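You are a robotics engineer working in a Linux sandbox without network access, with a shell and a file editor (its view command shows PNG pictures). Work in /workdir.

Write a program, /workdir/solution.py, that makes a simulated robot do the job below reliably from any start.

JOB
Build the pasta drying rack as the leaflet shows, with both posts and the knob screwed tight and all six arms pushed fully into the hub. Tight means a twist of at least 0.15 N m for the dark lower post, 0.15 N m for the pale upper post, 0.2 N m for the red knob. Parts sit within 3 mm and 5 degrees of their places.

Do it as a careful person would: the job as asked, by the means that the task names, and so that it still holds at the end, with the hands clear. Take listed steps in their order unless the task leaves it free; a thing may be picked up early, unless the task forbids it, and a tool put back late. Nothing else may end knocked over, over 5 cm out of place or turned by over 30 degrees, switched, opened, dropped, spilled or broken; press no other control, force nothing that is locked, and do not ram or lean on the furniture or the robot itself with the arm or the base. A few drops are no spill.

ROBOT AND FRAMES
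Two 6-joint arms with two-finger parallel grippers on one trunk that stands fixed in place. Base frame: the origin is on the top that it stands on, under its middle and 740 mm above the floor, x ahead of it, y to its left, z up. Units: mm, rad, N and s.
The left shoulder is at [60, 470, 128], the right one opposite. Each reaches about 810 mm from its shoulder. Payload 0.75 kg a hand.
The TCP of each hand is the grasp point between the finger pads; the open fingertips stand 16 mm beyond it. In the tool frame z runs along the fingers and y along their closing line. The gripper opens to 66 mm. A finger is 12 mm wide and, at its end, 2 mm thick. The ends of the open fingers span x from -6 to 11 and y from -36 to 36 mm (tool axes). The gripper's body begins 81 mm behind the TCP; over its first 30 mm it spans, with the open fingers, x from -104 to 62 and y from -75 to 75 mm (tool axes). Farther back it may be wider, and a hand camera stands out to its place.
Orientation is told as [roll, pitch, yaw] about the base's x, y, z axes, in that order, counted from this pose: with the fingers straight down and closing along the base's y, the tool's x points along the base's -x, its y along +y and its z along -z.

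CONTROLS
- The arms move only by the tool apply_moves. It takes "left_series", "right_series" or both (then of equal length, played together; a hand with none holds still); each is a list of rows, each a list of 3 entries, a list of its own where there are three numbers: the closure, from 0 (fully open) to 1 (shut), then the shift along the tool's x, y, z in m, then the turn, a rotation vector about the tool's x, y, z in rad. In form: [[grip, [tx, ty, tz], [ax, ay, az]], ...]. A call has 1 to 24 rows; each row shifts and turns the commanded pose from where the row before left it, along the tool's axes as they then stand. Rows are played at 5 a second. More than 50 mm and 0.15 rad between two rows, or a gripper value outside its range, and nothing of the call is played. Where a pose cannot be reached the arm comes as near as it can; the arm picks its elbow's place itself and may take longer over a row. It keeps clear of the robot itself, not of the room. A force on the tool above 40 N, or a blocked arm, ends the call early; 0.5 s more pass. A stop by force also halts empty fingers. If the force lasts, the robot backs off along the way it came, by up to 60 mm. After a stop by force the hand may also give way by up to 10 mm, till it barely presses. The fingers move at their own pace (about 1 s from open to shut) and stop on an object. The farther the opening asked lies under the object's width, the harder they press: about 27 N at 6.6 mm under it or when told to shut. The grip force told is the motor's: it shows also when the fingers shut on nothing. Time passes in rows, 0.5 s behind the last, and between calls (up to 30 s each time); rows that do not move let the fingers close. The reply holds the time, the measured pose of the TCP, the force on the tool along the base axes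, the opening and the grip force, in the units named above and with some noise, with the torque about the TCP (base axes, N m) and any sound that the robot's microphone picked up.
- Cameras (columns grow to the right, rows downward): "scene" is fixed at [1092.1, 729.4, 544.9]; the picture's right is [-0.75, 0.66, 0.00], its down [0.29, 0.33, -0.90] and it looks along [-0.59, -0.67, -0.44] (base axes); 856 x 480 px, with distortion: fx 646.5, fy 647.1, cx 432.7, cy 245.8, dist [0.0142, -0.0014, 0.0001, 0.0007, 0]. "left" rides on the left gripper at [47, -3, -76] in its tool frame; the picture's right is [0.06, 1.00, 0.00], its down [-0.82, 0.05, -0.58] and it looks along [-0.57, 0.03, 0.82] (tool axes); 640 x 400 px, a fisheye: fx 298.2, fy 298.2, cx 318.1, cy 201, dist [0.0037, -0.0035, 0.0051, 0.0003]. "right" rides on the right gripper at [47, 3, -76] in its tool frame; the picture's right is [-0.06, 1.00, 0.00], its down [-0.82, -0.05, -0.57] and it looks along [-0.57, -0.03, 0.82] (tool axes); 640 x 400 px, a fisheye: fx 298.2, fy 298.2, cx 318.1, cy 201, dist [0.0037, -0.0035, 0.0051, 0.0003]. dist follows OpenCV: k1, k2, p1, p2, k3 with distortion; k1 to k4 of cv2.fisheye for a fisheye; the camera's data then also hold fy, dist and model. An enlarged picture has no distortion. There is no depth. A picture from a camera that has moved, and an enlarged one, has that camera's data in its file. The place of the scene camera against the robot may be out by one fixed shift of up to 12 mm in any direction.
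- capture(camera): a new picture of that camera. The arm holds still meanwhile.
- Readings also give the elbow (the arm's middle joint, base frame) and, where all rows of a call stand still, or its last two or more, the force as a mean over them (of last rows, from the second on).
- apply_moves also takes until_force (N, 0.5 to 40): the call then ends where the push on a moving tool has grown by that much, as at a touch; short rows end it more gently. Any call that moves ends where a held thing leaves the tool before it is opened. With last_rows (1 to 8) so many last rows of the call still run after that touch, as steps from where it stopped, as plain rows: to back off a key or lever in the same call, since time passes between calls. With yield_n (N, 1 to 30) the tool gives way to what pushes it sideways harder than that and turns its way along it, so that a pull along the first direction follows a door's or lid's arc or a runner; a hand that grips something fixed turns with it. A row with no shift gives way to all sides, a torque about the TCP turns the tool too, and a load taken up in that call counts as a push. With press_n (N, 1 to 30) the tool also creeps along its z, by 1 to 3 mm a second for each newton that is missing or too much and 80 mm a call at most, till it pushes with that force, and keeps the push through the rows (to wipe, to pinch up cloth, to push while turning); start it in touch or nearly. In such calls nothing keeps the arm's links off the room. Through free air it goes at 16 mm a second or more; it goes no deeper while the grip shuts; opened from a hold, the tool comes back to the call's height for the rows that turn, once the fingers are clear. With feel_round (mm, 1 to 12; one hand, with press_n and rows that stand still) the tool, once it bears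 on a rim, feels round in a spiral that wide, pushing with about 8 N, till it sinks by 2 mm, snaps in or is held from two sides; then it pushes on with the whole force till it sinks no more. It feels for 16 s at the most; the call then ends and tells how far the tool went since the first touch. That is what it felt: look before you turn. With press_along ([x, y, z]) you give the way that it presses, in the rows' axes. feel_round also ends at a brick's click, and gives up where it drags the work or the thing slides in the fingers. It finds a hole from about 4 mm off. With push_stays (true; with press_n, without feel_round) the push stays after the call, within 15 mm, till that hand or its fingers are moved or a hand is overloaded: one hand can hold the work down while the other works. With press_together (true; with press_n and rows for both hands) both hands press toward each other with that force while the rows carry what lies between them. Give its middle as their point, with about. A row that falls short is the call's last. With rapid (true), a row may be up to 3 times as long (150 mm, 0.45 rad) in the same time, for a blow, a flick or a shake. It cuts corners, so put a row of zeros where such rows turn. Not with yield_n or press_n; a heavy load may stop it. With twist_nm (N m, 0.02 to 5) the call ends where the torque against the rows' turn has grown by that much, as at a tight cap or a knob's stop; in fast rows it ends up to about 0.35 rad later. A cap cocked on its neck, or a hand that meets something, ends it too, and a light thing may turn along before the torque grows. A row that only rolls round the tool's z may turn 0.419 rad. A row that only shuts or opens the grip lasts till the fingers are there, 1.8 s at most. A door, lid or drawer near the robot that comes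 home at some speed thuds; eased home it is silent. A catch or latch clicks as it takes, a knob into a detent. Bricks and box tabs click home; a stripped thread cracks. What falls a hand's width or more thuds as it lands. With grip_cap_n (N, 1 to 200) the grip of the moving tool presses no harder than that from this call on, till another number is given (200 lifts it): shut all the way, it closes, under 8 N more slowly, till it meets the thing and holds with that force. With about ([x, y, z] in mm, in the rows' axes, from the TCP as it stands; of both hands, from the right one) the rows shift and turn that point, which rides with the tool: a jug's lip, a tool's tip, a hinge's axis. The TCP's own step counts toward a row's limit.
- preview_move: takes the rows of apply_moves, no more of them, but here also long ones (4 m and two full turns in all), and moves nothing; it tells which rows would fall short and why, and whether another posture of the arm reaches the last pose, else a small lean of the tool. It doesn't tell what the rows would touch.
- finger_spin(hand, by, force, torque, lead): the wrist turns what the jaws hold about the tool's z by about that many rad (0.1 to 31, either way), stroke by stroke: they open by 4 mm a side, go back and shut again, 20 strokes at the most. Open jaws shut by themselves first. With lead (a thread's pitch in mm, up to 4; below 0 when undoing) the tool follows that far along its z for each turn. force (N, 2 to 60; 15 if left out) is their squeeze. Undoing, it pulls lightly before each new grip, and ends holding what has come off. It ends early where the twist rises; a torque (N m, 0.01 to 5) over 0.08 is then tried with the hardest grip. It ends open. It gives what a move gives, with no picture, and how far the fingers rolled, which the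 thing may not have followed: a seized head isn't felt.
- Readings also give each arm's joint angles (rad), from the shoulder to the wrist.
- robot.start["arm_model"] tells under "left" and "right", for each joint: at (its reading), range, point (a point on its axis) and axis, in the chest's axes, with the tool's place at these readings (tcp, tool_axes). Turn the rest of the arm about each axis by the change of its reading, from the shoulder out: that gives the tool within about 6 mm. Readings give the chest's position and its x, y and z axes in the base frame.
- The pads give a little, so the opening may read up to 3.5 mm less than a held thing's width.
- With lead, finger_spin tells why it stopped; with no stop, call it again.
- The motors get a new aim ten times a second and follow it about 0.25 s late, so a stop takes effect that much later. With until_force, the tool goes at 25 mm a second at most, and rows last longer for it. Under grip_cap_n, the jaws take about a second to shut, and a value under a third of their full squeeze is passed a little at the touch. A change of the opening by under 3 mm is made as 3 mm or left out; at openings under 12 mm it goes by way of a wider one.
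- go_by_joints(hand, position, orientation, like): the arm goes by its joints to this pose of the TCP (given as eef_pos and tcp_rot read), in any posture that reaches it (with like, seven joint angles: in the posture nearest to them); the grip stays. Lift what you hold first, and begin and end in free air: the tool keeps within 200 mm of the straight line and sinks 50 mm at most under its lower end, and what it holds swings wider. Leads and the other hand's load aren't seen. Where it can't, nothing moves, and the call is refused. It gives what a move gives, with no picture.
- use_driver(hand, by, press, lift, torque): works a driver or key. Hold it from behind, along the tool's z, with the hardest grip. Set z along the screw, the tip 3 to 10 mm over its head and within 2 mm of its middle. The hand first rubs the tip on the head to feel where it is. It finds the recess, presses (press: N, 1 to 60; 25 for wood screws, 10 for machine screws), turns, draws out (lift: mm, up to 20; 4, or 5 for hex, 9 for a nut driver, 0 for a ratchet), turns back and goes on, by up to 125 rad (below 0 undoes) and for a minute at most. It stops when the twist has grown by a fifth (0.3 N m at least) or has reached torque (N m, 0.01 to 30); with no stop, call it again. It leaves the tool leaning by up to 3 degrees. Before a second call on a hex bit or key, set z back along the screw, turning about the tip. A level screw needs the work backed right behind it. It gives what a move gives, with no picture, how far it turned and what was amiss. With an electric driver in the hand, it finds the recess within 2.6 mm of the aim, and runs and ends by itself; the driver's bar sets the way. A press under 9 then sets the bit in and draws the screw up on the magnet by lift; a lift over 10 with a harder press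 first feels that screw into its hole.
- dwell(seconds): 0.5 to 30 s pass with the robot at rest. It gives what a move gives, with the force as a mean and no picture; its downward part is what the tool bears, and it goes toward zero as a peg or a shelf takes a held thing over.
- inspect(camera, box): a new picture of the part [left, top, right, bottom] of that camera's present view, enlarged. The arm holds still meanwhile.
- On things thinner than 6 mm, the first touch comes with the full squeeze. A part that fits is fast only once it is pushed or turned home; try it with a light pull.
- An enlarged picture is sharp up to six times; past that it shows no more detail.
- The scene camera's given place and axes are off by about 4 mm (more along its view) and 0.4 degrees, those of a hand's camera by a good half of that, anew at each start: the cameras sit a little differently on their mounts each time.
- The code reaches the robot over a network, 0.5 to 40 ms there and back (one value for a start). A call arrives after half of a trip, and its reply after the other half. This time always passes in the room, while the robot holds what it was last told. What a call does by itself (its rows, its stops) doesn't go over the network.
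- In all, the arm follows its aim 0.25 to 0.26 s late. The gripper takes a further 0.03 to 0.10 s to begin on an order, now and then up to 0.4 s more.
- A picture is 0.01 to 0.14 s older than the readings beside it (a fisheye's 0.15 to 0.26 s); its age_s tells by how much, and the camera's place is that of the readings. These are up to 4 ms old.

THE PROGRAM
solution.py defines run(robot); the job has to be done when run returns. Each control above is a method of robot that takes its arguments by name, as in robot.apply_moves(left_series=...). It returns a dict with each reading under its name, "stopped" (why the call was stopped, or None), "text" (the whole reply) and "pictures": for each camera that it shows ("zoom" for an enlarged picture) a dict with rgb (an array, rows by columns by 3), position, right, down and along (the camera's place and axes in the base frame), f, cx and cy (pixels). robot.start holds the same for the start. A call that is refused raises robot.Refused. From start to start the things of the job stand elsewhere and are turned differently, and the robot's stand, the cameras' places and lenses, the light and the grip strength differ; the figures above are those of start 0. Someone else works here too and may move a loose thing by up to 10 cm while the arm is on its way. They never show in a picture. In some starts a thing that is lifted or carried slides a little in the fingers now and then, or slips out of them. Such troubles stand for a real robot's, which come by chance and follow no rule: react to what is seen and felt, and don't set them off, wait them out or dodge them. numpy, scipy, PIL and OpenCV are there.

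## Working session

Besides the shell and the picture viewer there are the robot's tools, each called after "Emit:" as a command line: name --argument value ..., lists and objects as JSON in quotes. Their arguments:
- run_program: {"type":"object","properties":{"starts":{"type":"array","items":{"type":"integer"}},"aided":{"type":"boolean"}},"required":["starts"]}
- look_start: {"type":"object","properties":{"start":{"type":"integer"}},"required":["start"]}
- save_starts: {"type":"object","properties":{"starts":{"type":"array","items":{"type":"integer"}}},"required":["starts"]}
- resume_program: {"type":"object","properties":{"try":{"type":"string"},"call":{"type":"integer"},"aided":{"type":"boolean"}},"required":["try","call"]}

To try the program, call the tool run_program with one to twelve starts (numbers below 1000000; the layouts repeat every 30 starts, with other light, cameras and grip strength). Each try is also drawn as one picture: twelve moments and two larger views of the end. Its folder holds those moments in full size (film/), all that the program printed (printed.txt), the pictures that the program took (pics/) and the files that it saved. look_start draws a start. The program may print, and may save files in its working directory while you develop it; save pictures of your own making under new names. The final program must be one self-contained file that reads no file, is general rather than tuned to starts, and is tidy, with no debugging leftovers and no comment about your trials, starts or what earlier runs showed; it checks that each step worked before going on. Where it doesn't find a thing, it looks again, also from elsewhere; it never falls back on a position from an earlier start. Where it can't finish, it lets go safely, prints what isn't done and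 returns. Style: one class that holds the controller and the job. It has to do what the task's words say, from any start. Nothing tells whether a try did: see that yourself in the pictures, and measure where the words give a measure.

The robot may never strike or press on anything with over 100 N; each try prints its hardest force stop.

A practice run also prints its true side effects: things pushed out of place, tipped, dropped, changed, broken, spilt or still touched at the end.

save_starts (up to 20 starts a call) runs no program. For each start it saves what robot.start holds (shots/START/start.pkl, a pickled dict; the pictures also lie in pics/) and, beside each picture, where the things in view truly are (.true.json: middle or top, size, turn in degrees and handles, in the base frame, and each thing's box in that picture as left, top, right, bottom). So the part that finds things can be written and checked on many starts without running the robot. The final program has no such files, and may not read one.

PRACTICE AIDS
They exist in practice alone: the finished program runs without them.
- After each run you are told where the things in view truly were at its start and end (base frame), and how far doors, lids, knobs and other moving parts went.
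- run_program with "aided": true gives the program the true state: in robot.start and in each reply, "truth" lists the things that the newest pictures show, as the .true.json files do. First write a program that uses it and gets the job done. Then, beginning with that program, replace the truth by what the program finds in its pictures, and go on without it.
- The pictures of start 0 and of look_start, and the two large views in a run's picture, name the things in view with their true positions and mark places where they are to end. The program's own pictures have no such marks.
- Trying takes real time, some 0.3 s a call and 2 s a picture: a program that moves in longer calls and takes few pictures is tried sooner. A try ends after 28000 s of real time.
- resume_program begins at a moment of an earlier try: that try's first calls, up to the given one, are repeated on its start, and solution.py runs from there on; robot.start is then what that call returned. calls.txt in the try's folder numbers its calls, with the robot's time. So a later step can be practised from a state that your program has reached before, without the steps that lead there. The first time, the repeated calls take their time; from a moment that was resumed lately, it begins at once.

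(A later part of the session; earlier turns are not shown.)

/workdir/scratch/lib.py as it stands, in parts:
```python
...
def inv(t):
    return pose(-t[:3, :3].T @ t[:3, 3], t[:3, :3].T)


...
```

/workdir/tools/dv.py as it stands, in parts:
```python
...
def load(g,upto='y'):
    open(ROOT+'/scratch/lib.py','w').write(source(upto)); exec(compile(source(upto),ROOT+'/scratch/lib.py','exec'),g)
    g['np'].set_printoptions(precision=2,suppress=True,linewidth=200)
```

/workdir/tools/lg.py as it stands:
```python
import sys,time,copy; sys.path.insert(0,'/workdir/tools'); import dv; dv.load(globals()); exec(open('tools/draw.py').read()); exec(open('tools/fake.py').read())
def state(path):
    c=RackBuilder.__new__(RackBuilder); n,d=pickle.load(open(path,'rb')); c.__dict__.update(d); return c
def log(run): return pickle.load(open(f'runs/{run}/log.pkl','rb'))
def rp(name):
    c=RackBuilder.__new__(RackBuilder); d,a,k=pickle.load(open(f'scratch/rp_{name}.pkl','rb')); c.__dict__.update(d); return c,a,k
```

```bash
cd /workdir && cat > scratch/ends.py <<'EOF'
exec(open('tools/lg.py').read())
np.set_printoptions(precision=2,suppress=True,linewidth=200)
for s in (1,4,6,7,12,13,15,18):
    c=state(f'runs/025_start{s}/state_loaded.pkl'); k=state(f'runs/025_start{s}/state_knob.pkl')
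    out=[]
    for a in c.arms:
        i=[j for j,d in enumerate(c.dowels) if d is a.load][0]
        d0=k.dowels[i]; hold=a.load.links[-1].at
        tool0=d0.at@inv(hold)
        out.append((a.name,'dowel at',d0.at[:3,3].round(0),'inserted end dir',(-tool0[:3,0]).round(2),'tool y z %.2f'%tool0[2,1]))
    print(s,*out[0],'|',*out[1])
EOF
python3 scratch/ends.py; cat runs/025_start15/printed.txt; ls runs/025_start15 | grep -v look_
```

```text
1 left dowel at [514. 262.  23.] inserted end dir [ 0.   -0.94  0.33] tool y z 0.00 | right dowel at [ 540. -346.   23.] inserted end dir [0.03 0.94 0.34] tool y z 0.00
4 left dowel at [504. 290.  23.] inserted end dir [ 0.15 -0.92  0.35] tool y z -0.00 | right dowel at [ 548. -355.   23.] inserted end dir [0.21 0.92 0.34] tool y z 0.00
6 left dowel at [531. 263.  24.] inserted end dir [ 0.05 -0.94  0.34] tool y z -0.00 | right dowel at [ 514. -364.   24.] inserted end dir [0.41 0.84 0.34] tool y z -0.00
7 left dowel at [501. 297.  23.] inserted end dir [ 0.14 -0.93  0.35] tool y z -0.00 | right dowel at [ 504. -386.   23.] inserted end dir [0.28 0.9  0.35] tool y z -0.00
12 left dowel at [535. 345.  23.] inserted end dir [-0.17 -0.93  0.33] tool y z -0.00 | right dowel at [ 564. -250.   23.] inserted end dir [-0.08  0.94  0.34] tool y z -0.00
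13 left dowel at [512. 360.  22.] inserted end dir [ 0.02 -0.94  0.34] tool y z -0.00 | right dowel at [ 551. -245.   24.] inserted end dir [-0.12  0.93  0.35] tool y z 0.00
15 left dowel at [509. 207.  24.] inserted end dir [ 0.21 -0.91  0.35] tool y z 0.00 | right dowel at [ 499. -366.   23.] inserted end dir [0.2  0.91 0.36] tool y z -0.00
18 left dowel at [446. 303.  24.] inserted end dir [-0.06 -0.93  0.35] tool y z -0.00 | right dowel at [ 454. -304.   22.] inserted end dir [-0.2   0.91  0.37] tool y z -0.00
calls.txt
film
film.png
log.pkl
log.txt
pics
printed.txt
solution.py
start.pkl
state_dark.pkl
state_hub.pkl
state_knob.pkl
state_loaded.pkl
state_pale.pkl
```

```bash
cd /workdir
grep -E "ROUND|PUSH|TRUTH|TURNED|END" runs/024_start2/log.txt | sed 's/np.float64//g' | cut -c1-250 | head -64
```

```text
[513] ROUND 0 (-1, -1) (5, 2) 87.77 ('hub', ([426.0, 45.0, 232.0], -153.0, 0, [214.0, 250.0]), [], 'low', [])
[748] PUSH 2.00 True hub [425.2  46.5 213.9] yaw 87.6 depth [(7.0), (5.3)] ang [-0.6  0. ] [0.6 0.2] F [1.1, 1.7] hands [107.6, 108.2]
[752] PUSH 1.00 True hub [425.4  46.3 213.8] yaw 87.6 depth [(7.3), (6.6)] ang [-0.4  0.1] [0.1 0.5] F [0.7, 0.2] hands [107.1, 107.2]
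[766] PUSH released True hub [426.6  46.8 213.9] yaw 87.7 depth [(7.6), (115.7)] ang [-0.7 -7.6] [ -3.4 -17. ] F [-1.1, 1.5] hands [118.4, 120.3]
[768] TRUTH ('hub', ([426.0, 45.0, 232.0], -153.0, 0, [214.0, 250.0]), [('r 92.2 az 86', 219.0, [201.0, 236.0])], 'low', [])
[780] PUSH 3 True hub [426.1  46.2 213.9] yaw 88.2 depth [(13.8), (110.6)] ang [ 2.5 -8. ] [ -0.5 -14.3] F [1.0, -1.1] hands [165.8, 49.2]
[784] PUSH 6 True hub [426.2  46.1 213.9] yaw 88.2 depth [(11.8), (111.2)] ang [ 3.  -5.7] [  0.4 -14.8] F [2.2, 0.7] hands [161.3, 46.0]
[791] PUSH 9 False hub [425.7  44.5 214.1] yaw 87.9 depth [(9.9), (116.0)] ang [ 2.5 -4.3] [ 2.3 -2.7] F [5.9, 0.3] hands [158.8, 38.2]
[798] PUSH 12 True hub [426.4  45.9 213.8] yaw 87.9 depth [(31.3), (118.5)] ang [-1.3 -3.2] [6.  7.5] F [11.9, 5.7] hands [158.0, 37.0]
[802] PUSH 15 True hub [427.7  45.8 213.9] yaw 87.9 depth [(25.6), (114.0)] ang [-1.  -3.5] [5.3 8.3] F [14.4, 11.0] hands [158.4, 36.5]
[809] PUSH 18 True hub [427.8  46.4 213.9] yaw 88.2 depth [(20.4), (114.2)] ang [-4.8 -2.6] [1.1 6.5] F [16.9, 14.6] hands [157.8, 36.4]
[821] PUSH after True hub [426.8  45.5 213.6] yaw 87.9 depth [(18.1), (114.3)] ang [-2.5 -3.2] [-2.2  3.1] F [-0.1, -0.6] hands [173.8, 48.8]
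[823] TRUTH ('hub', ([427.0, 45.0, 232.0], -153.0, 0, [214.0, 250.0]), [('r 81.3 az 85', 224.0, [212.0, 236.0])], 'low', [])
[842] TURNED False 57.28 [456.06  52.45 213.47] ('hub', ([457.0, 51.0, 232.0], 176.0, 0, [214.0, 250.0]), [('r 82.4 az 54', 231.0, [218.0, 244.0])], 'low', []) [([456.0, 52.0, 19.0], -111.0, 0, [0.0, 37.0])] [([456.0, 51.0, 267.0], -126.0, 0, [250.0,
[848] ROUND 1 (1, 1) (0, 3) 116.94 ('hub', ([457.0, 51.0, 232.0], 177.0, 0, [214.0, 250.0]), [('r 83.2 az 55', 223.0, [211.0, 236.0])], 'low', [])
[926] PUSH 2.00 True hub [456.4  53.1 213.9] yaw 117.1 depth [(6.0), (8.8)] ang [0.3 0.9] [0.3 0.6] F [2.2, 1.0] hands [102.0, 103.1]
[930] PUSH 1.00 True hub [456.5  53.  213.9] yaw 117.1 depth [(6.0), (10.3)] ang [0.1 0.8] [0.3 0.6] F [1.8, 1.4] hands [102.1, 101.5]
[941] PUSH released True hub [456.9  53.9 213.9] yaw 117.2 depth [(6.1), (9.1)] ang [0.3 0.8] [ 4.7 -5.9] F [-0.3, -0.6] hands [110.6, 114.7]
[943] TRUTH ('hub', ([457.0, 51.0, 232.0], 176.0, 0, [214.0, 250.0]), [('r 93.9 az 117', 228.0, [220.0, 236.0]), ('r 83.8 az 54', 223.0, [211.0, 236.0]), ('r 90.0 az -60', 220.0, [206.0, 235.0])], 'low', [])
[962] PUSH 3 True hub [456.6  53.2 214. ] yaw 117.0 depth [(6.0), (6.7)] ang [-2.8  1.1] [-2.1 -1.7] F [7.9, 4.1] hands [171.1, 167.6]
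[966] PUSH 6 True hub [456.7  53.3 214.1] yaw 117.0 depth [(8.1), (6.0)] ang [-2.4 -0.4] [-4.  -1.1] F [10.5, 6.4] hands [170.6, 167.7]
[970] PUSH 9 True hub [456.6  53.2 214. ] yaw 116.9 depth [(6.7), (5.0)] ang [-1.9 -0.7] [-5.2 -1.1] F [13.3, 8.8] hands [170.6, 167.5]
[974] PUSH 12 True hub [456.6  53.2 214. ] yaw 117.0 depth [(7.2), (5.5)] ang [-2.1 -0.8] [-4.8 -0.7] F [17.7, 11.3] hands [169.9, 167.8]
[978] PUSH 15 True hub [455.9  53.1 213.9] yaw 117.1 depth [(9.3), (6.1)] ang [-2.2 -0.5] [-4.7  0.7] F [19.1, 14.1] hands [167.5, 167.4]
[982] PUSH 18 True hub [456.1  53.6 214. ] yaw 117.0 depth [(14.1), (5.5)] ang [-1.7  0.1] [-5.4  0.9] F [17.5, 16.9] hands [163.0, 167.5]
[986] PUSH 21 True hub [456.2  53.3 214. ] yaw 117.0 depth [(18.3), (5.5)] ang [-1.2  0.3] [-5.4  1.4] F [20.6, 20.0] hands [158.5, 167.3]
[990] PUSH 24 True hub [457.3  50.4 214.6] yaw 116.4 depth [(18.8), (7.7)] ang [-0.5 -0.3] [-5.1  1.4] F [25.6, 22.0] hands [158.3, 164.9]
[994] PUSH 27 True hub [459.6  47.2 215. ] yaw 115.2 depth [(18.6), (7.8)] ang [-1.8 -0.4] [-3.9  1.3] F [32.5, 23.9] hands [158.3, 165.1]
[998] PUSH 30 True hub [462.   43.9 214.9] yaw 114.2 depth [(18.3), (9.2)] ang [-0.  -0.8] [-0.9  2. ] F [34.7, 27.2] hands [158.3, 164.9]
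[1002] PUSH 20 True hub [463.   43.6 214.9] yaw 113.7 depth [(17.9), (8.8)] ang [ 1.2 -0.9] [-1.4  1.5] F [30.8, 19.2] hands [158.1, 164.8]
[1006] PUSH 10 True hub [462.3  44.2 214.9] yaw 114.4 depth [(18.4), (8.9)] ang [ 2.8 -1.9] [-2.1  1.6] F [20.5, 9.2] hands [158.3, 164.7]
[1010] PUSH 2 True hub [461.8  43.4 214.8] yaw 115.0 depth [(18.5), (9.0)] ang [ 3.4 -2.2] [-2.4  1.6] F [11.3, 2.7] hands [158.6, 164.4]
[1021] PUSH after True hub [462.   47.5 214.4] yaw 115.1 depth [(17.9), (13.0)] ang [ 3.6 -3.1] [2.3 3.9] F [0.9, -0.6] hands [169.8, 177.3]
[1023] TRUTH ('hub', ([462.0, 45.0, 232.0], 174.0, 0, [214.0, 250.0]), [('r 81.8 az 117', 224.0, [214.0, 235.0]), ('r 82.6 az 52', 223.0, [211.0, 236.0]), ('r 87.7 az -64', 231.0, [219.0, 243.0])], 'low', [])
[1041] TURNED False 51.97 [444.    18.95 214.37] ('hub', ([444.0, 16.0, 232.0], 111.0, 0, [214.0, 250.0]), [('r 82.2 az 49', 231.0, [220.0, 241.0]), ('r 83.5 az -11', 223.0, [211.0, 236.0]), ('r 87.0 az -133', 222.0, [209.0, 235.0])], 'low', []) [([4
[1046] ROUND 2 (-1, 1) (1, 4) 111.87 ('hub', ([444.0, 16.0, 232.0], 111.0, 0, [214.0, 250.0]), [('r 82.2 az 49', 231.0, [220.0, 241.0]), ('r 83.5 az -11', 223.0, [211.0, 236.0]), ('r 87.0 az -133', 222.0, [209.0, 235.0])], 'low', [])
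[1121] PUSH 2.00 True hub [443.7  18.8 214.1] yaw 111.4 depth [(7.3), (5.9)] ang [0.2 0.8] [-0.8  0.7] F [1.3, 0.6] hands [107.4, 104.8]
[1125] PUSH 1.00 True hub [443.7  19.2 214.1] yaw 111.6 depth [(8.1), (5.7)] ang [0.1 0.3] [-1.   0.7] F [1.4, 0.7] hands [106.3, 104.7]
[1136] PUSH released True hub [443.9  19.1 214. ] yaw 111.7 depth [(11.5), (6.0)] ang [11.6  0.5] [-0.6  0.9] F [1.7, -0.9] hands [118.0, 116.6]
[1138] TRUTH ('hub', ([444.0, 16.0, 232.0], 111.0, 0, [214.0, 250.0]), [('r 82.2 az 49', 230.0, [220.0, 241.0]), ('r 83.5 az -11', 223.0, [210.0, 236.0]), ('r 87.0 az -133', 222.0, [209.0, 235.0]), ('r 92.7 az -70', 229.0, [220.0, 237.0])], 'low', []
[1157] PUSH 3 False hub [443.6  19.2 214. ] yaw 111.7 depth [(11.4), (8.8)] ang [11.6  0.3] [3.1 0.3] F [-1.4, 2.9] hands [159.8, 171.4]
[1164] PUSH 6 True hub [443.4  20.6 214.3] yaw 111.5 depth [(79.4), (2.9)] ang [ -3.3 -23.1] [ 1.4 -0.9] F [1.1, 4.5] hands [153.6, 171.8]
[1168] PUSH 9 True hub [442.8  25.5 215.1] yaw 111.9 depth [(80.1), (9.0)] ang [ -4.4 -24.3] [ 1.8 -1.1] F [1.6, 5.7] hands [141.7, 170.3]
[1175] PUSH 12 True hub [442.6  37.2 216.4] yaw 113.3 depth [(114.7), (2.4)] ang [-10.4 -30.5] [-10.   -4.4] F [1.1, 5.0] hands [122.7, 169.1]
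[1182] PUSH 15 False hub [437.4  56.5 217.3] yaw 113.3 depth [(114.8), (2.4)] ang [-10.3 -30.6] [-10.   -4.4] F [1.4, 6.8] hands [91.1, 173.9]
[1189] PUSH 18 False hub [417.5  66.1 217.2] yaw 107.2 depth [(114.8), (2.4)] ang [-10.5 -30.6] [-10.   -4.4] F [1.6, 7.9] hands [61.2, 172.9]
[1196] PUSH 21 False hub [417.5  66.1 217.2] yaw 107.2 depth [(114.8), (2.4)] ang [-10.5 -30.6] [-10.   -4.4] F [8.2, 13.5] hands [49.5, 160.2]
[1203] PUSH 24 False hub [417.5  66.1 217.2] yaw 107.2 depth [(114.8), (2.4)] ang [-10.5 -30.6] [-10.   -4.4] F [19.5, 24.5] hands [42.5, 167.3]
[1210] PUSH 27 False hub [417.5  66.1 217.2] yaw 107.2 depth [(114.8), (2.4)] ang [-10.5 -30.6] [-10.   -4.4] F [22.2, 27.8] hands [36.2, 173.4]
[1217] PUSH 30 False hub [435.5  61.3 218.5] yaw 107.2 depth [(114.8), (2.4)] ang [-10.3 -31. ] [-10.   -3.9] F [22.0, 31.8] hands [38.1, 171.4]
[1224] PUSH 20 False hub [437.9  46.9 218.7] yaw 89.2 depth [(114.8), (7.3)] ang [-11.  -31.1] [23.7 -9.2] F [16.7, 20.5] hands [45.6, 163.0]
[1231] PUSH 10 False hub [438.4  46.7 218.5] yaw 81.5 depth [(114.8), (9.5)] ang [-11.3 -31.6] [29.7 -7.8] F [10.7, 9.6] hands [42.4, 166.5]
[1238] PUSH 2 False hub [440.6  46.9 218.2] yaw 80.2 depth [(114.8), (8.9)] ang [-11.4 -32.3] [29.5 -5.6] F [0.2, 2.7] hands [42.0, 167.8]
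[1255] PUSH after False hub [445.2  14.6 215.1] yaw 80.2 depth [(114.8), (8.9)] ang [-11.7 -32.1] [29.6 -5.4] F [-1.0, 3.4] hands [86.9, 161.5]
[1257] TRUTH ('hub', ([443.0, 19.0, 232.0], 111.0, 0, [214.0, 250.0]), [('r 82.2 az 49', 230.0, [220.0, 240.0]), ('r 83.9 az -8', 223.0, [211.0, 236.0]), ('r 87.1 az -132', 222.0, [209.0, 235.0]), ('r 92.1 az -63', 227.0, [220.0, 234.0])], 'low', [])
[1261] END ('hub', ([443.0, 18.0, 232.0], 111.0, 0, [214.0, 250.0]), [('r 82.2 az 49', 230.0, [220.0, 240.0]), ('r 83.9 az -8', 223.0, [210.0, 236.0]), ('r 86.4 az -132', 222.0, [209.0, 235.0]), ('r 91.7 az -63', 230.0, [220.0, 240.0])], 'low', [])
```

```bash
cd /workdir && cat src/g_find.py src/l_look.py
```

```text
# ---------------------------------------------------------------- finding things on the table

# The stretch of the table (x from, x to, y to either side) in which each kind is sought.
GROUNDS = {"foot": (330, 680, 280), "tray": (400, 640, 480), "leaflet": (220, 380, 240)}
TABLE = (170, 674, 476)


def lying(kind, angle):
    """The pose of a part on its side, with its middle over the origin and its top that way."""
    height, way = {"dark": 16.5, "pale": 14.2, "knob": 17, "hub": 30, "arm": 6}[kind], heading(angle)
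    return pose(EZ * height - way * sum(SPAN[kind][:2]) / 2, frame(way, EZ))


def resting_poses(kind):
    """The poses in which a thing can rest on the table, with its middle over the origin."""
    if kind in ("tray", "leaflet"):
        return [pose(r=turn(EZ * rad(a))) for a in (range(-42, 43, 6) if kind == "tray" else range(-20, 21, 4))]
    spins = [turn(EZ * rad(a)) for a in (range(0, 60, 15) if kind == "hub" else [0])]
    poses = [pose(r=r) for r in spins if kind != "arm"]
    if kind in ("knob", "hub"):
        poses += [pose(EZ * SPAN[kind][1], r @ DOWN) for r in spins]
    if kind != "foot":
        step = {"dark": 12, "pale": 10, "knob": 30, "hub": 20, "arm": 6}[kind]
        poses += [lying(kind, rad(a)) for a in range(0, 180 if kind == "arm" else 360, step)]
    return poses


def floor_under(bodies, point):
    return max([TRAY_FLOOR for b in bodies if b.kind == "tray" and tray_distance(apply(inv(b.at), point)) < 0]
               + [SEATS["dark"][0] for b in bodies if b.kind == "foot" and norm((b.at[:3, 3] - point)[:2]) < 72], default=0.0)


def allow_for_rest(body, shift):
    """Makes a newly found thing as unsure as its way of resting leaves it."""
    upright = abs(body.at[2, 2]) > 0.9
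    spin = 0 if upright and body.kind not in ("hub", "tray", "leaflet") else 5
    lift = 5.0 if not upright else 0.8 if body.kind == "leaflet" else 0.3
    blur(body.links[-1], (shift, shift, lift), (lift, lift, spin), about=middle(body))


def unclaimed(view, kind, known):
    """The chance of a kind's colour at each pixel, but for where known things of that colour or the leaflet are."""
    chance, camera = view.chance[COLOUR_OF[kind]].copy(), chained(view.links)
    for body in known:
        if COLOUR_OF[body.kind] == COLOUR_OF[kind] or body.kind == "leaflet":
            edge = apply(body.at, outline(body.kind, apply(inv(body.at), camera[:3, 3]), 6.0).point)
            if (unit(edge - camera[:3, 3]) @ camera[:3, 2]).min() > 0.1:
                hull = cv2.convexHull(project(view, camera, edge).round().astype(np.int32))
                cv2.fillConvexPoly(chance, hull, 0.15)
    return chance


def sweep(view, kind, known):
    """Lays a kind's outline, in each resting pose, wherever a view shows its colour. Returns (score, pose) pairs."""
    camera, chance = chained(view.links), unclaimed(view, kind, known)
    start, end, side = GROUNDS.get(kind, TABLE)
    cell, step = 56.0, 0.8 * min(THICKNESS[kind], 10)
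    shifts = np.mgrid[-cell / 2:cell / 2:step, -cell / 2:cell / 2:step, 0:1].reshape(3, -1).T
    poses, found = resting_poses(kind), []
    for place in np.mgrid[start:end + cell / 2:cell, -side:side + cell / 2:cell, 0:1].reshape(3, -1).T:
        place = place + EZ * floor_under(known, place) * (kind not in GROUNDS)
        centres = project(view, camera, place + shifts + EZ * 15)
        tinted = sample(chance, centres) * in_picture(view, centres) > 0.5
        if unit(place - camera[:3, 3]) @ camera[:3, 2] < 0.4 or tinted.sum() * step ** 2 < 130:
            continue
        for at in (shifted(rest, place) for rest in poses):
            body = part(kind, link(at))
            seen = visible_outline(view, body, [body], 9.0)
            if seen is None or seen.share < 0.3:
                continue
            seen = thinned(seen, 40)
            world = apply(at, seen.point)
            pixel = project(view, camera, world)
            slopes = [(project(view, camera, world + 14 * e) - project(view, camera, world - 14 * e)) / 28 for e in (EX, EY)]
            at_shifts = pixel + np.tensordot(shifts[:, :2], np.array(slopes), 1)
            depth = seen.normal * max(0.6 * min(THICKNESS[kind], 10) * seen.scale, 1.5)
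            gain = (sample(chance, at_shifts - depth) - sample(chance, at_shifts + depth)) * in_picture(view, at_shifts)
            score = gain.sum(1) / max(len(pixel), 20)
            found.append((score.max(), shifted(at, shifts[score.argmax()])))
    return [pair for pair in found if pair[0] > 0.18]


def guesses(views, kind, known, count):
    """The likeliest different poses of a thing of this kind."""
    best = []
    for _, at in sorted((pair for view in views for pair in sweep(view, kind, known)), key=lambda pair: -pair[0]):
        if len(best) < count and all(norm(at[:3, 3] - old[:3, 3]) > min(0.5 * bound(kind), 25) or at[:3, 2] @ old[:3, 2] < 0.85
                                     for old in best):
            best.append(at)
    return best


def colour_gain(view, body, known):
    """By how much a body's colour is likelier just within its outline than just beyond, and over how many points."""
    seen = visible_outline(view, body, [body, *known])
    if seen is None:
        return 0.0, 0
    use = seen.rim & (seen.material != "steel")
    depth = seen.normal[use] * max(2.5 * seen.scale, 2.0)
    within, beyond = (material_chance(view, seen.material[use], seen.pixel[use] + side * depth) for side in (-1, 1))
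    return float((within - beyond).sum()), use.sum()

    # ------------------------------------------------------------ looking

    def make_camera(self, name, carriers, carrier_pose, shift, tilt):
        lens = make_view(self.robot.start["pictures"][name])
        mount = link(inv(carrier_pose) @ lens.told, self.belief)
        blur(mount, shift, tilt)
        return Record(name=name, links=carriers + [mount], lens=lens, table=table_colour(lens))

    def picture(self, camera, points=None, border=6.0):
        """A camera's whole picture, or an enlarged one of the points with a border (mm); None if they are out of it."""
        if points is None:
            view = make_view(self.call("capture", camera=camera.name)["pictures"][camera.name])
            if camera.table is None:
                camera.table = table_colour(view)
        else:
            box = self.box_round(camera, points, border)
            if box is None:
                return None
            view = make_view(self.call("inspect", camera=camera.name, box=box)["pictures"]["zoom"])
        view.links = camera.links
        return read_picture(view, self.scene.table if camera.table is None else camera.table)

    @staticmethod
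    def box_round(camera, points, border):
        lens, at = camera.lens, chained(camera.links)
        pixels = project(lens, at, points)
        shown = in_picture(lens, pixels) & (unit(points - at[:3, 3]) @ at[:3, 2] > 0.55)
        if shown.mean() < 0.15:
            return None
        size = np.array(lens.rgb.shape[1::-1], float)
        low, high = pixels[shown].min(0), pixels[shown].max(0)
        extent = high - low + 2 * border * lens.focal / np.median(norm(points[shown] - at[:3, 3], axis=1))
        if lens.model == "fisheye":
            extent = np.full(2, np.clip(extent.max(), 100, 340))
        else:
            extent = size * np.clip((extent / size).max(), 1 / 6, 1)
        corner = np.clip((low + high - extent) / 2, 0, size - extent)
        return np.r_[corner, corner + extent].round().astype(int).tolist()

    def look(self, bodies, views):
        """Fits the bodies to the views, leaving out those that the views contradict; returns those that were seen."""
        for arm in self.arms:
            let_wander(arm.joints, 0.95 * np.exp(-norm((arm.q - arm.last_seen) * [1, 1, 1, 1, 1, 0.3]) / 0.7))
            arm.last_seen = arm.q.copy()
        for camera in (self.scene, self.left.camera, self.right.camera):
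            blur(camera.links[-1], 0.04, 0.005)
        views, bodies = [view for view in views if view is not None], list(bodies)
        state = snapshot(self.belief)
        while bodies and views:
            fit(self.belief, views, bodies, self.parts + self.fixtures + self.fingers(self.left) + self.fingers(self.right))
            doubted = [b for b in bodies if not confirmed(b) and b.support[:, 1].max() >= 14]
            if not doubted:
                return [b for b in bodies if confirmed(b)]
            worst = min(doubted, key=lambda b: b.support[:, 0].sum() / (b.support[:, 1].sum() + 40))
            bodies.remove(worst)
            restore(self.belief, state)
            self.place_parts()
        return []

    def sees(self, body, views, with_them=()):
        return body in self.look([body, *with_them], views)

    @staticmethod
    def fingers(arm):
        return [part("finger", arm.joints, link(pose([0, side * arm.opening / 2, 0], np.diag([1, side, 1])))) for side in (-1, 1)]

    def calibrate_mount(self, arm):
        """The fingertips in the hand's own picture tell where its camera sits."""
        fingers = self.fingers(arm)
        tips = np.vstack([apply(finger.at, FINGERTIP) for finger in fingers])
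        return len(self.look(fingers, [self.picture(arm.camera, tips)])) == 2

    def find(self, body, swept, others=(), tries=8):
        """Seeks a thing wherever it may rest in the swept views; the other views help to check it."""
        self.forget(body)
        known, views = self.parts + self.fixtures, [view for view in [*swept, *others] if view is not None]
        state, best = snapshot(self.belief), (0.0, None)
        for at in guesses([view for view in swept if view is not None], body.kind, known, tries):
            reset(body.links[0], at)
            body.at = at
            allow_for_rest(body, 10.0)
            fit(self.belief, views, [body], known)
            good, shown = body.support.sum(0)
            gain, points = np.sum([colour_gain(view, body, known) for view in views], axis=0)
            score = good / (shown + 10) * gain / (points + 10)
            free = all(distance(other, middle(body)) > 2 for other in known if other.kind != "tray" or body.kind == "tray")
            if confirmed(body) and free and good > 0.5 * shown and score > max(best[0], 0.35):
                best = (score, snapshot(self.belief))
            restore(self.belief, state)
            self.place_parts()
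        if best[1] is not None:
            restore(self.belief, best[1])
            self.remember(body)
        body.score = best[0]
        return best[1] is not None

    def remember(self, body):
        (self.parts if body.kind in NAMES else self.fixtures).append(body)
        self.place_parts()

    def forget(self, body):
        body.links = body.links[-1:]
        self.parts, self.fixtures = ([b for b in things if b is not body] for things in (self.parts, self.fixtures))

    def knows(self, body):
        return body in self.parts + self.fixtures

    def lookouts(self, arm):
        """Postures from which a hand's camera overlooks its half of the table."""
        places = [(340, 420, 250, 0, -10), (410, 300, 235, -60, -12), (500, 470, 220, -120, 12), (400, 400, 215, 45, 0)]
        return [inverse(arm, pose([x, y * arm.side, z], turn(EZ * rad(yaw * arm.side)) @ turn(EY * rad(pitch)) @ DOWN))[0]
                for x, y, z, yaw, pitch in places]

    def far_views(self):
        """The scene camera's enlarged pictures of the whole table."""
        return [self.picture(self.scene, np.array([[x, y, z] for x in (300, 690) for y in stretch for z in (0, 110)], float))
                for stretch in ((130, 480), (-170, 170), (-480, -130))]

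    def survey(self):
        """Finds everything on the table. Seeing the same things from all sides also tells each arm's errors."""
        for arm in self.arms:
            self.take_bearings(arm)
            self.calibrate_mount(arm)
            self.park(arm)
        whole, far = self.picture(self.scene), self.far_views()
        landmarks = [self.foot, *self.trays, self.leaflet]
        for body in landmarks:
            self.find(body, [whole], far)
        for arm in self.arms:
            for index, q in enumerate(self.lookouts(arm)):
                self.travel(arm, q)
                view = self.picture(arm.camera)
                trays = [b for b in self.trays if self.knows(b) and b.at[1, 3] * arm.side > 0]
                self.look(trays + [b for b in self.parts if index > 0 and (b.kind != "arm" or index > 1)], [view])
                for body in landmarks[:3] + [self.dark, self.hub, self.knob, self.pale] * (index > 0):
                    if not self.knows(body):
                        self.find(body, [view], far)
                for tray in trays * (index == 1):
                    self.lay_dowels(tray, [view, *far])
            self.park(arm)
        if self.find(self.leaflet, [whole], far):
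            self.left.leaflet = self.right.leaflet = self.leaflet

    def lay_dowels(self, tray, views):
        """Expects a wooden arm in each of a tray's cradles."""
        dowels = [b for b in self.dowels if not self.knows(b)][:3]
        for x, dowel in zip(CRADLES_X, dowels):
            reset(dowel.links[0], pose([x, 0, CRADLE_Z], frame(EY, EZ)))
            blur(dowel.links[0], (1.0, 5.0, 0.3), (0.2, 0.2, 0.7))
            dowel.links = tray.links + dowel.links
            self.remember(dowel)
        self.look(dowels, views)
```

```bash
cd /workdir && cat src/p_rack.py; sed -n 1,75p src/d_fit.py
```

```text
    # ------------------------------------------------------------ the place of the rack

    def site_cost(self, site):
        """How awkward the work on a rack at this site would be."""
        costs = [ease_at(arm, site + np.outer(heights, EZ)) for arm, heights in ((self.left, (200, 290)), (self.right, (100, 300)))]
        spokes = [ease_at(arm, [site + EZ * 227 + heading(rad(a)) * 130 * arm.side for a in (50, 110)]) for arm in self.arms]
        return np.minimum(np.r_[costs, spokes], 25).sum() + 6 * np.exp(-self.foot_room(site) / 15)

    def foot_room(self, site):
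        """The gap between a foot at this site and the nearest thing that is not part of the rack."""
        gaps = [tray_distance(apply(inv(b.at), site)) if b.kind == "tray" else distance(b, site + EZ * 12)
                for b in self.parts + self.fixtures if b not in self.rack]
        return min(gaps + [700 - site[0]]) - SPAN["foot"][2]

    def best_sites(self):
        """Sites to which the foot has a free straight way, the best first, with what is gained by going there."""
        here = self.foot.at[:3, 3]
        room = min(self.foot_room(here) - 1, 10)
        sites = [site for site in np.mgrid[350:540:20, -120:121:20, 0:1].reshape(3, -1).T + EZ * here[2]
                 if min(self.foot_room(here + (site - here) * s) for s in np.linspace(0.1, 1, 10)) > room]
        now = self.site_cost(here)
        return sorted(((now - self.site_cost(site), site) for site in sites), key=lambda pair: -pair[0])

    def place_foot(self):
        """Draws the foot by its stud to where both hands can work on the rack."""
        for _ in range(9):
            self.locate(self.foot)
            choices = [(gain, site) for gain, site in self.best_sites() if gain > 1.5]
            plans = (self.plan_drag(site) for _, site in choices[:8] + choices[8::6])
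            plan = next((plan for plan in plans if plan is not None), None)
            if plan is None:
                return
            self.drag(*plan)

    def plan_drag(self, site):
        way = site - self.foot.at[:3, 3]
        options = [(arm, tool, cost) for arm in self.arms for tool, _, cost in grasps(self.foot)]
        totals = [cost + joints_for(arm, np.array([backed(self.foot.at @ tool, 45)] + [
            shifted(self.foot.at @ tool, way * s) for s in np.linspace(0, 1, 6)]))[1].max() for arm, tool, cost in options]
        for i in np.argsort(totals)[:min(40, np.isfinite(totals).sum())]:
            arm, tool = options[i][0], self.foot.at @ options[i][1]
            ends = [backed(end, length) for end in (tool, shifted(tool, way)) for length in (0, 20, 45)]
            path = [shifted(tool, way * s) for s in np.linspace(0, 1, 8)]
            if (self.clearances(arm, joints_for(arm, np.array(ends[:3]))[0], 30).min() > 1.0
                    and self.clearances(arm, joints_for(arm, np.array(path + ends[3:]))[0], 30, without=self.rack).min() > 3):
                return Record(arm=arm, pose=options[i][1], width=8, opening=30), site
        return None

    def drag(self, grasp, site):
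        arm, foot = grasp.arm, self.foot
        if self.grip(foot, grasp):
            start, way = arm.joints.at, site - foot.at[:3, 3]
            self.lower(arm, shifted(start, way), 8.0, 3)
            self.relax(arm)
            moved = (arm.joints.at - start)[:3, 3] * [1, 1, 0]
            self.set_fingers(arm, grasp.opening)
            reset(foot.links[0], shifted(foot.at, moved))
            blur(foot.links[0], (6, 6, 0.5), (0.15, 0.15, 0))
            self.place_parts()
            self.slide(arm, backed(lifted(arm.joints.at, 3), 40))
            self.sees(foot, [self.near_view(arm, foot), self.far_view(foot)])
        self.park(arm)

    # ------------------------------------------------------------ stacking and screwing

    def look_at_rack(self, arm, body):
        """Measures the rack's upper end anew, with the part that is on top."""
        stack = self.rack[-3:]
        for doubt in (1.5, 11.0):
            blur(self.foot.links[0], (doubt, doubt, 0.05), (0.03, 0.03, 0))
            top = apply(body.at, [0, 0, SPAN[body.kind][1]])
            window = top + np.array([[x, y, z] for x in (-22, 22) for y in (-22, 22) for z in (-60, 35)])
            if body in self.look(stack, [self.picture(arm.camera, window), self.picture(self.scene, window)]):
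                return
        raise RuntimeError(f"the {NAMES[body.kind]} is not seen on the rack")

    def height_over_seat(self, body):
        return (inv(self.foot.at) @ body.at)[2, 3] - SEATS[body.kind][0] - self.rise

    def sits_on_stud(self, body, axes=np.eye(3)):
        """Looks whether a part that is out of the hand rests on the rack's stud, and if so counts it to the rack."""
        self.forget(body)
        own = body.links[-1]
        reset(own, pose(EZ * (SEATS[body.kind][0] + self.rise + THREADS[body.kind]), axes))
        blur(own, (0.3, 0.3, 1.5), (0.5, 0.5, 8 * (body is self.hub)))
        blur(self.foot.links[0], (1.0, 1.0, 0.05), (0.03, 0.03, 0))
        body.links = [*self.foot.links, own]
        self.remember(body)
        views = [self.near_view(arm, body) for arm in self.arms if norm((arm.joints.at - body.at)[:3, 3]) < 200]
        seen = self.sees(body, views + [self.far_view(body)], self.rack[-2:])
        say('sits', seen, self.height_over_seat(body), own.at[:2, 3], np.degrees(own.at[:2, 2]))
        if seen and self.height_over_seat(body) < THREADS[body.kind] + 3:
            self.rack.append(body)
        else:
            self.forget(body)
        return body in self.rack

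    def set_on_stud(self, arm):
        """Lowers the load onto the rack's stud and lets go of it there."""
        body, name = arm.load, NAMES[arm.load.kind]
        seat, tip = np.array(SEATS[body.kind]) + self.rise
        rest, hold = seat + THREADS[body.kind], body.links[-1]
        goals = self.foot.at @ seat_poses(body.kind)
        tools = goals @ inv(hold.at)
        costs = np.maximum(joints_for(arm, tools)[1], joints_for(arm, lifted(tools, tip + 16 - rest))[1])
        best = self.free_goal(arm, tools, costs, arm.opening + 14, [body])
        if best is None:
            self.put_down(arm, np.vstack(self.free_rests(body, [arm])))
            raise RuntimeError(f"the {name} cannot be brought to its place as it is held")
        axes = (inv(self.foot.at) @ goals[best])[:3, :3]

        def tool_at(height):
            return self.foot.at @ pose(EZ * height, axes) @ inv(hold.at)

        def look():
            if not self.look_at_load(arm, self.rack):
                raise RuntimeError(f"the {name} is not seen over its stud")

        self.travel(arm, self.solved(arm, tool_at(tip + 16)))
        for _ in range(5):
            for height in (tip + 5, tip + 3):
                look()
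                self.slide(arm, tool_at(height), 5.0, 0.7, hold.at[:3, 3])
            say('hover', (inv(self.foot.at) @ body.at)[:3, 3], np.degrees(body.at[:2, 2]))
            self.lower(arm, tool_at(rest - 3))
            look()
            say('down', (inv(self.foot.at) @ body.at)[:3, 3], np.degrees(body.at[:2, 2]), arm.force)
            if self.height_over_seat(body) < rest - seat + min(2.5, (tip - rest) / 2):
                break
            self.slide(arm, lifted(arm.joints.at, tip + 8 - seat - self.height_over_seat(body)), 4.0)
        else:
            raise RuntimeError(f"the {name} does not go onto its stud")
        self.release(arm, arm.opening + 20)
        self.slide(arm, backed(arm.joints.at, 25), 8.0)
        if not self.sits_on_stud(body, axes):
            raise RuntimeError(f"the {name} did not stay on its stud")

    def mount(self, body):
        """Gets a part onto the rack from wherever it is."""
        self.locate(self.foot)
        if self.knows(body) or not self.sits_on_stud(body):
            holder = next((arm for arm in self.arms if arm.load is body), None)
            if holder:
                self.look_at_load(holder)
            self.set_on_stud(holder or self.fetch(body, self.foot.at @ seat_poses(body.kind)))

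    def plan_stroke(self, body):
        """The arm and the tool poses, from the part's collar, of the best clockwise stroke."""
        height, width = COLLARS[body.kind]
        collar, options = pose(apply(body.at, EZ * height)), []
        for arm in self.arms:
            q, costs = joints_for(arm, collar @ CONES)
            costs = np.maximum(costs, joints_for(arm, backed(collar @ CONES, 8))[1])
            for t, up in np.ndindex(costs.shape[:2]):
                usable = costs[t, up] < 5.5
                if usable.sum() > 5:
                    usable[usable] = self.clearances(arm, q[t, up, usable], width + 24, without=[body]) > 5
                joined = usable & np.roll(usable, 1) & (np.abs(q[t, up] - np.roll(q[t, up], 1, 0)).max(1) < 0.5)
                for first in np.flatnonzero(usable & ~joined):
                    steps = (first + np.arange(STEPS)) % STEPS
                    steps = steps[:1 + np.argmin(np.r_[joined[steps[1:]], False])]
                    options.append(((len(steps) - 1) / (1 + TILTS[t] / 40), arm, CONES[t, up, steps]))
        worth, arm, tools = max(options, key=lambda option: option[0], default=(0, None, None))
        if worth < 2.5:
            raise RuntimeError(f"no hand can turn the {NAMES[body.kind]}")
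        return arm, tools

    def hold_foot(self, arm, beside):
        """Presses a fingertip on the foot, clear of the other arm's postures; tells whether a way was found."""
        places = [pose(self.foot.at[:3, 3] + heading(rad(a) * arm.side) * 52 + EZ * 25) for a in range(40, 181, 20)]
        tools = (np.array(places)[:, None] @ backed(CONES[2:].reshape(-1, 4, 4), 13)).reshape(-1, 4, 4)
        tilts = np.arccos(-tools[:, 2, 2])
        apart = norm((backed(tools, 110) - self.foot.at)[:, :2, 3], axis=1)
        costs = np.maximum(joints_for(arm, lifted(tools, -15))[1], joints_for(arm, lifted(tools, 25))[1])
        costs += tilts ** 2 + 8 * np.exp(-apart / 50)
        order = np.argsort(costs)[:np.isfinite(costs).sum()]
        for some in (order[first:first + 20] for first in range(0, len(order), 20)):
            room = np.min([self.clearances(arm, joints_for(arm, lifted(tools[some], z))[0], 0, None, [self.foot], beside)
                           for z in (0, 25)], axis=0)
            if room.max() > 11:
                tool = tools[some[np.argmax(room > 11)]]
                self.set_fingers(arm, 0.0)
                self.travel(arm, self.solved(arm, lifted(tool, 22)))
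                self.slide(arm, lifted(tool, 6), 8.0, 3.0)
                self.lower(arm, lifted(tool, -16), 5.0)
                return True
        return False

    def turn_once(self, arm, tools, opening):
        """Grips at the first of the tool poses, goes through the others, lets go and returns."""
        if norm((arm.joints.at - tools[0])[:3, 3]) > 2.2:
            self.slide(arm, tools[0], 6.0, 2.2)
        lead, arm.asked = arm.lead, 0.0
        self.glide([(arm, list(self.solved(arm, tools[1:])))], 15.0)
        say('  end', arm.joints.at[:3, 3] - tools[-1][:3, 3], 'T', arm.torque, 'F', arm.force, arm.opening)
        arm.lead, arm.asked = lead, opening
        self.glide([(arm, list(self.solved(arm, tools[::-1])))], 20.0)

    def screw_tight(self, body):
        """Turns a part, stroke by stroke, till it goes down no more and the fingers have slipped on it."""
        height, width = COLLARS[body.kind]
        self.locate(self.foot)
        arm, stroke = self.plan_stroke(body)
        say('stroke', arm.name, len(stroke), np.degrees(np.arccos(-stroke[0][2, 2])))

        def tools():
            poses = pose(apply(body.at, EZ * height)) @ stroke
            poses = poses[np.isfinite(joints_for(arm, poses)[1])]
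            if len(poses) < max(3, len(stroke) / 2):
                raise RuntimeError(f"the {NAMES[body.kind]} has got out of reach")
            return poses

        self.park(arm.other)
        arm.asked = width + 24
        self.travel(arm, self.solved(arm, backed(tools()[0], 8)))
        self.look_at_rack(arm, body)
        held = self.hold_foot(arm.other, self.solved(arm, tools())[::2])
        say('held', held, arm.other.force, arm.other.joints.at[:3, 3])
        self.look_at_rack(arm, body)
        advance, gap, futile = PITCH * (len(stroke) - 1) / STEPS, self.height_over_seat(body), 0
        for _ in range(int(THREADS[body.kind] / advance) + 10):
            count = int(np.clip((gap - 0.5) / advance, 2, 3)) if held else 1
            for _ in range(count):
                self.turn_once(arm, tools(), width + 24)
            blur(body.links[-1], (0.1, 0.1, 2.0), (0.1, 0.1, 0))
            self.look_at_rack(arm, body)
            gap, before = self.height_over_seat(body), gap
            say('gap', count, gap, self.foot.at[:3, 3], body.links[-1].at[:2, 3], np.degrees(body.links[-1].at[:2, 2]))
            futile = futile + count if gap < 1.5 and before - gap < 0.4 * advance * count else 0
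            if futile >= 2:
                break
        else:
            raise RuntimeError(f"the {NAMES[body.kind]} does not go down its thread")
        self.rise += gap
        if held:
            self.slide(arm.other, lifted(arm.other.joints.at, 25), 6.0)
            self.park(arm.other)
        self.park(arm)

# ---------------------------------------------------------------- what is known, and how surely

def make_belief():
    """A Kalman filter over links. A link is a pose (six unknowns, along its own axes) or an arm (twelve: a lasting
    and a wandering error of each joint's reading). Cameras and parts are placed by chains of links."""
    return Record(links=[], covariance=np.zeros((0, 0)))


def link(at, belief=None, arm=None):
    item = Record(at=at.copy(), belief=belief, arm=arm, errors=np.zeros(12))
    if belief is not None:
        first, size = len(belief.covariance), 12 if arm else 6
        item.index = slice(first, first + size)
        belief.links.append(item)
        belief.covariance = np.pad(belief.covariance, (0, size))
    return item


def chained(links):
    t = np.eye(4)
    for item in links:
        t = t @ item.at
    return t


def blur(item, shift, tilt, axes=np.eye(3), about=None):
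    """Makes a link less sure by a shift (mm) and a tilt (degrees); axes and about are in the link's parent frame."""
    r = item.at[:3, :3].T @ axes
    lever = np.zeros(3) if about is None else -apply(inv(item.at), about)
    turns = r * rad(tilt)
    factor = np.block([[r * shift, np.cross(turns.T, lever).T], [np.zeros((3, 3)), turns]])
    item.belief.covariance[item.index, item.index] += factor @ factor.T


def reset(item, at):
    """Gives a link a new pose, and drops all that was known of it."""
    item.at = at.copy()
    item.belief.covariance[item.index] = 0
    item.belief.covariance[:, item.index] = 0


def place_tool(item):
    item.at = forward(item.arm, item.arm.q + item.errors[:6] + item.errors[6:])


def let_wander(item, keep):
    """Keeps only that share of what was known about an arm's wandering errors."""
    part, covariance = slice(item.index.start + 6, item.index.stop), item.belief.covariance
    item.errors[6:] *= keep
    covariance[part] *= keep
    covariance[:, part] *= keep
    covariance[part, part] += np.diag((1 - keep ** 2) * JOINT_WANDER ** 2)
    place_tool(item)


def snapshot(belief):
    return [(item.at.copy(), item.errors.copy()) for item in belief.links], belief.covariance.copy()


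def restore(belief, state, drift=None):
    """Sets the belief back to a snapshot, or to that far from it."""
    belief.covariance = state[1].copy()
    for item, (at, errors) in zip(belief.links, state[0]):
        d = np.zeros(12) if drift is None else drift[item.index]
        if item.arm:
            item.errors = errors + d
            place_tool(item)
        else:
            item.at = at @ pose(d[:3], turn(d[3:6]))


def sensitivity(belief, links, points, directions):
    """How far points that ride on a chain of links move along the directions, for each unknown."""
    rows, t = np.zeros((len(points), len(belief.covariance))), np.eye(4)
```

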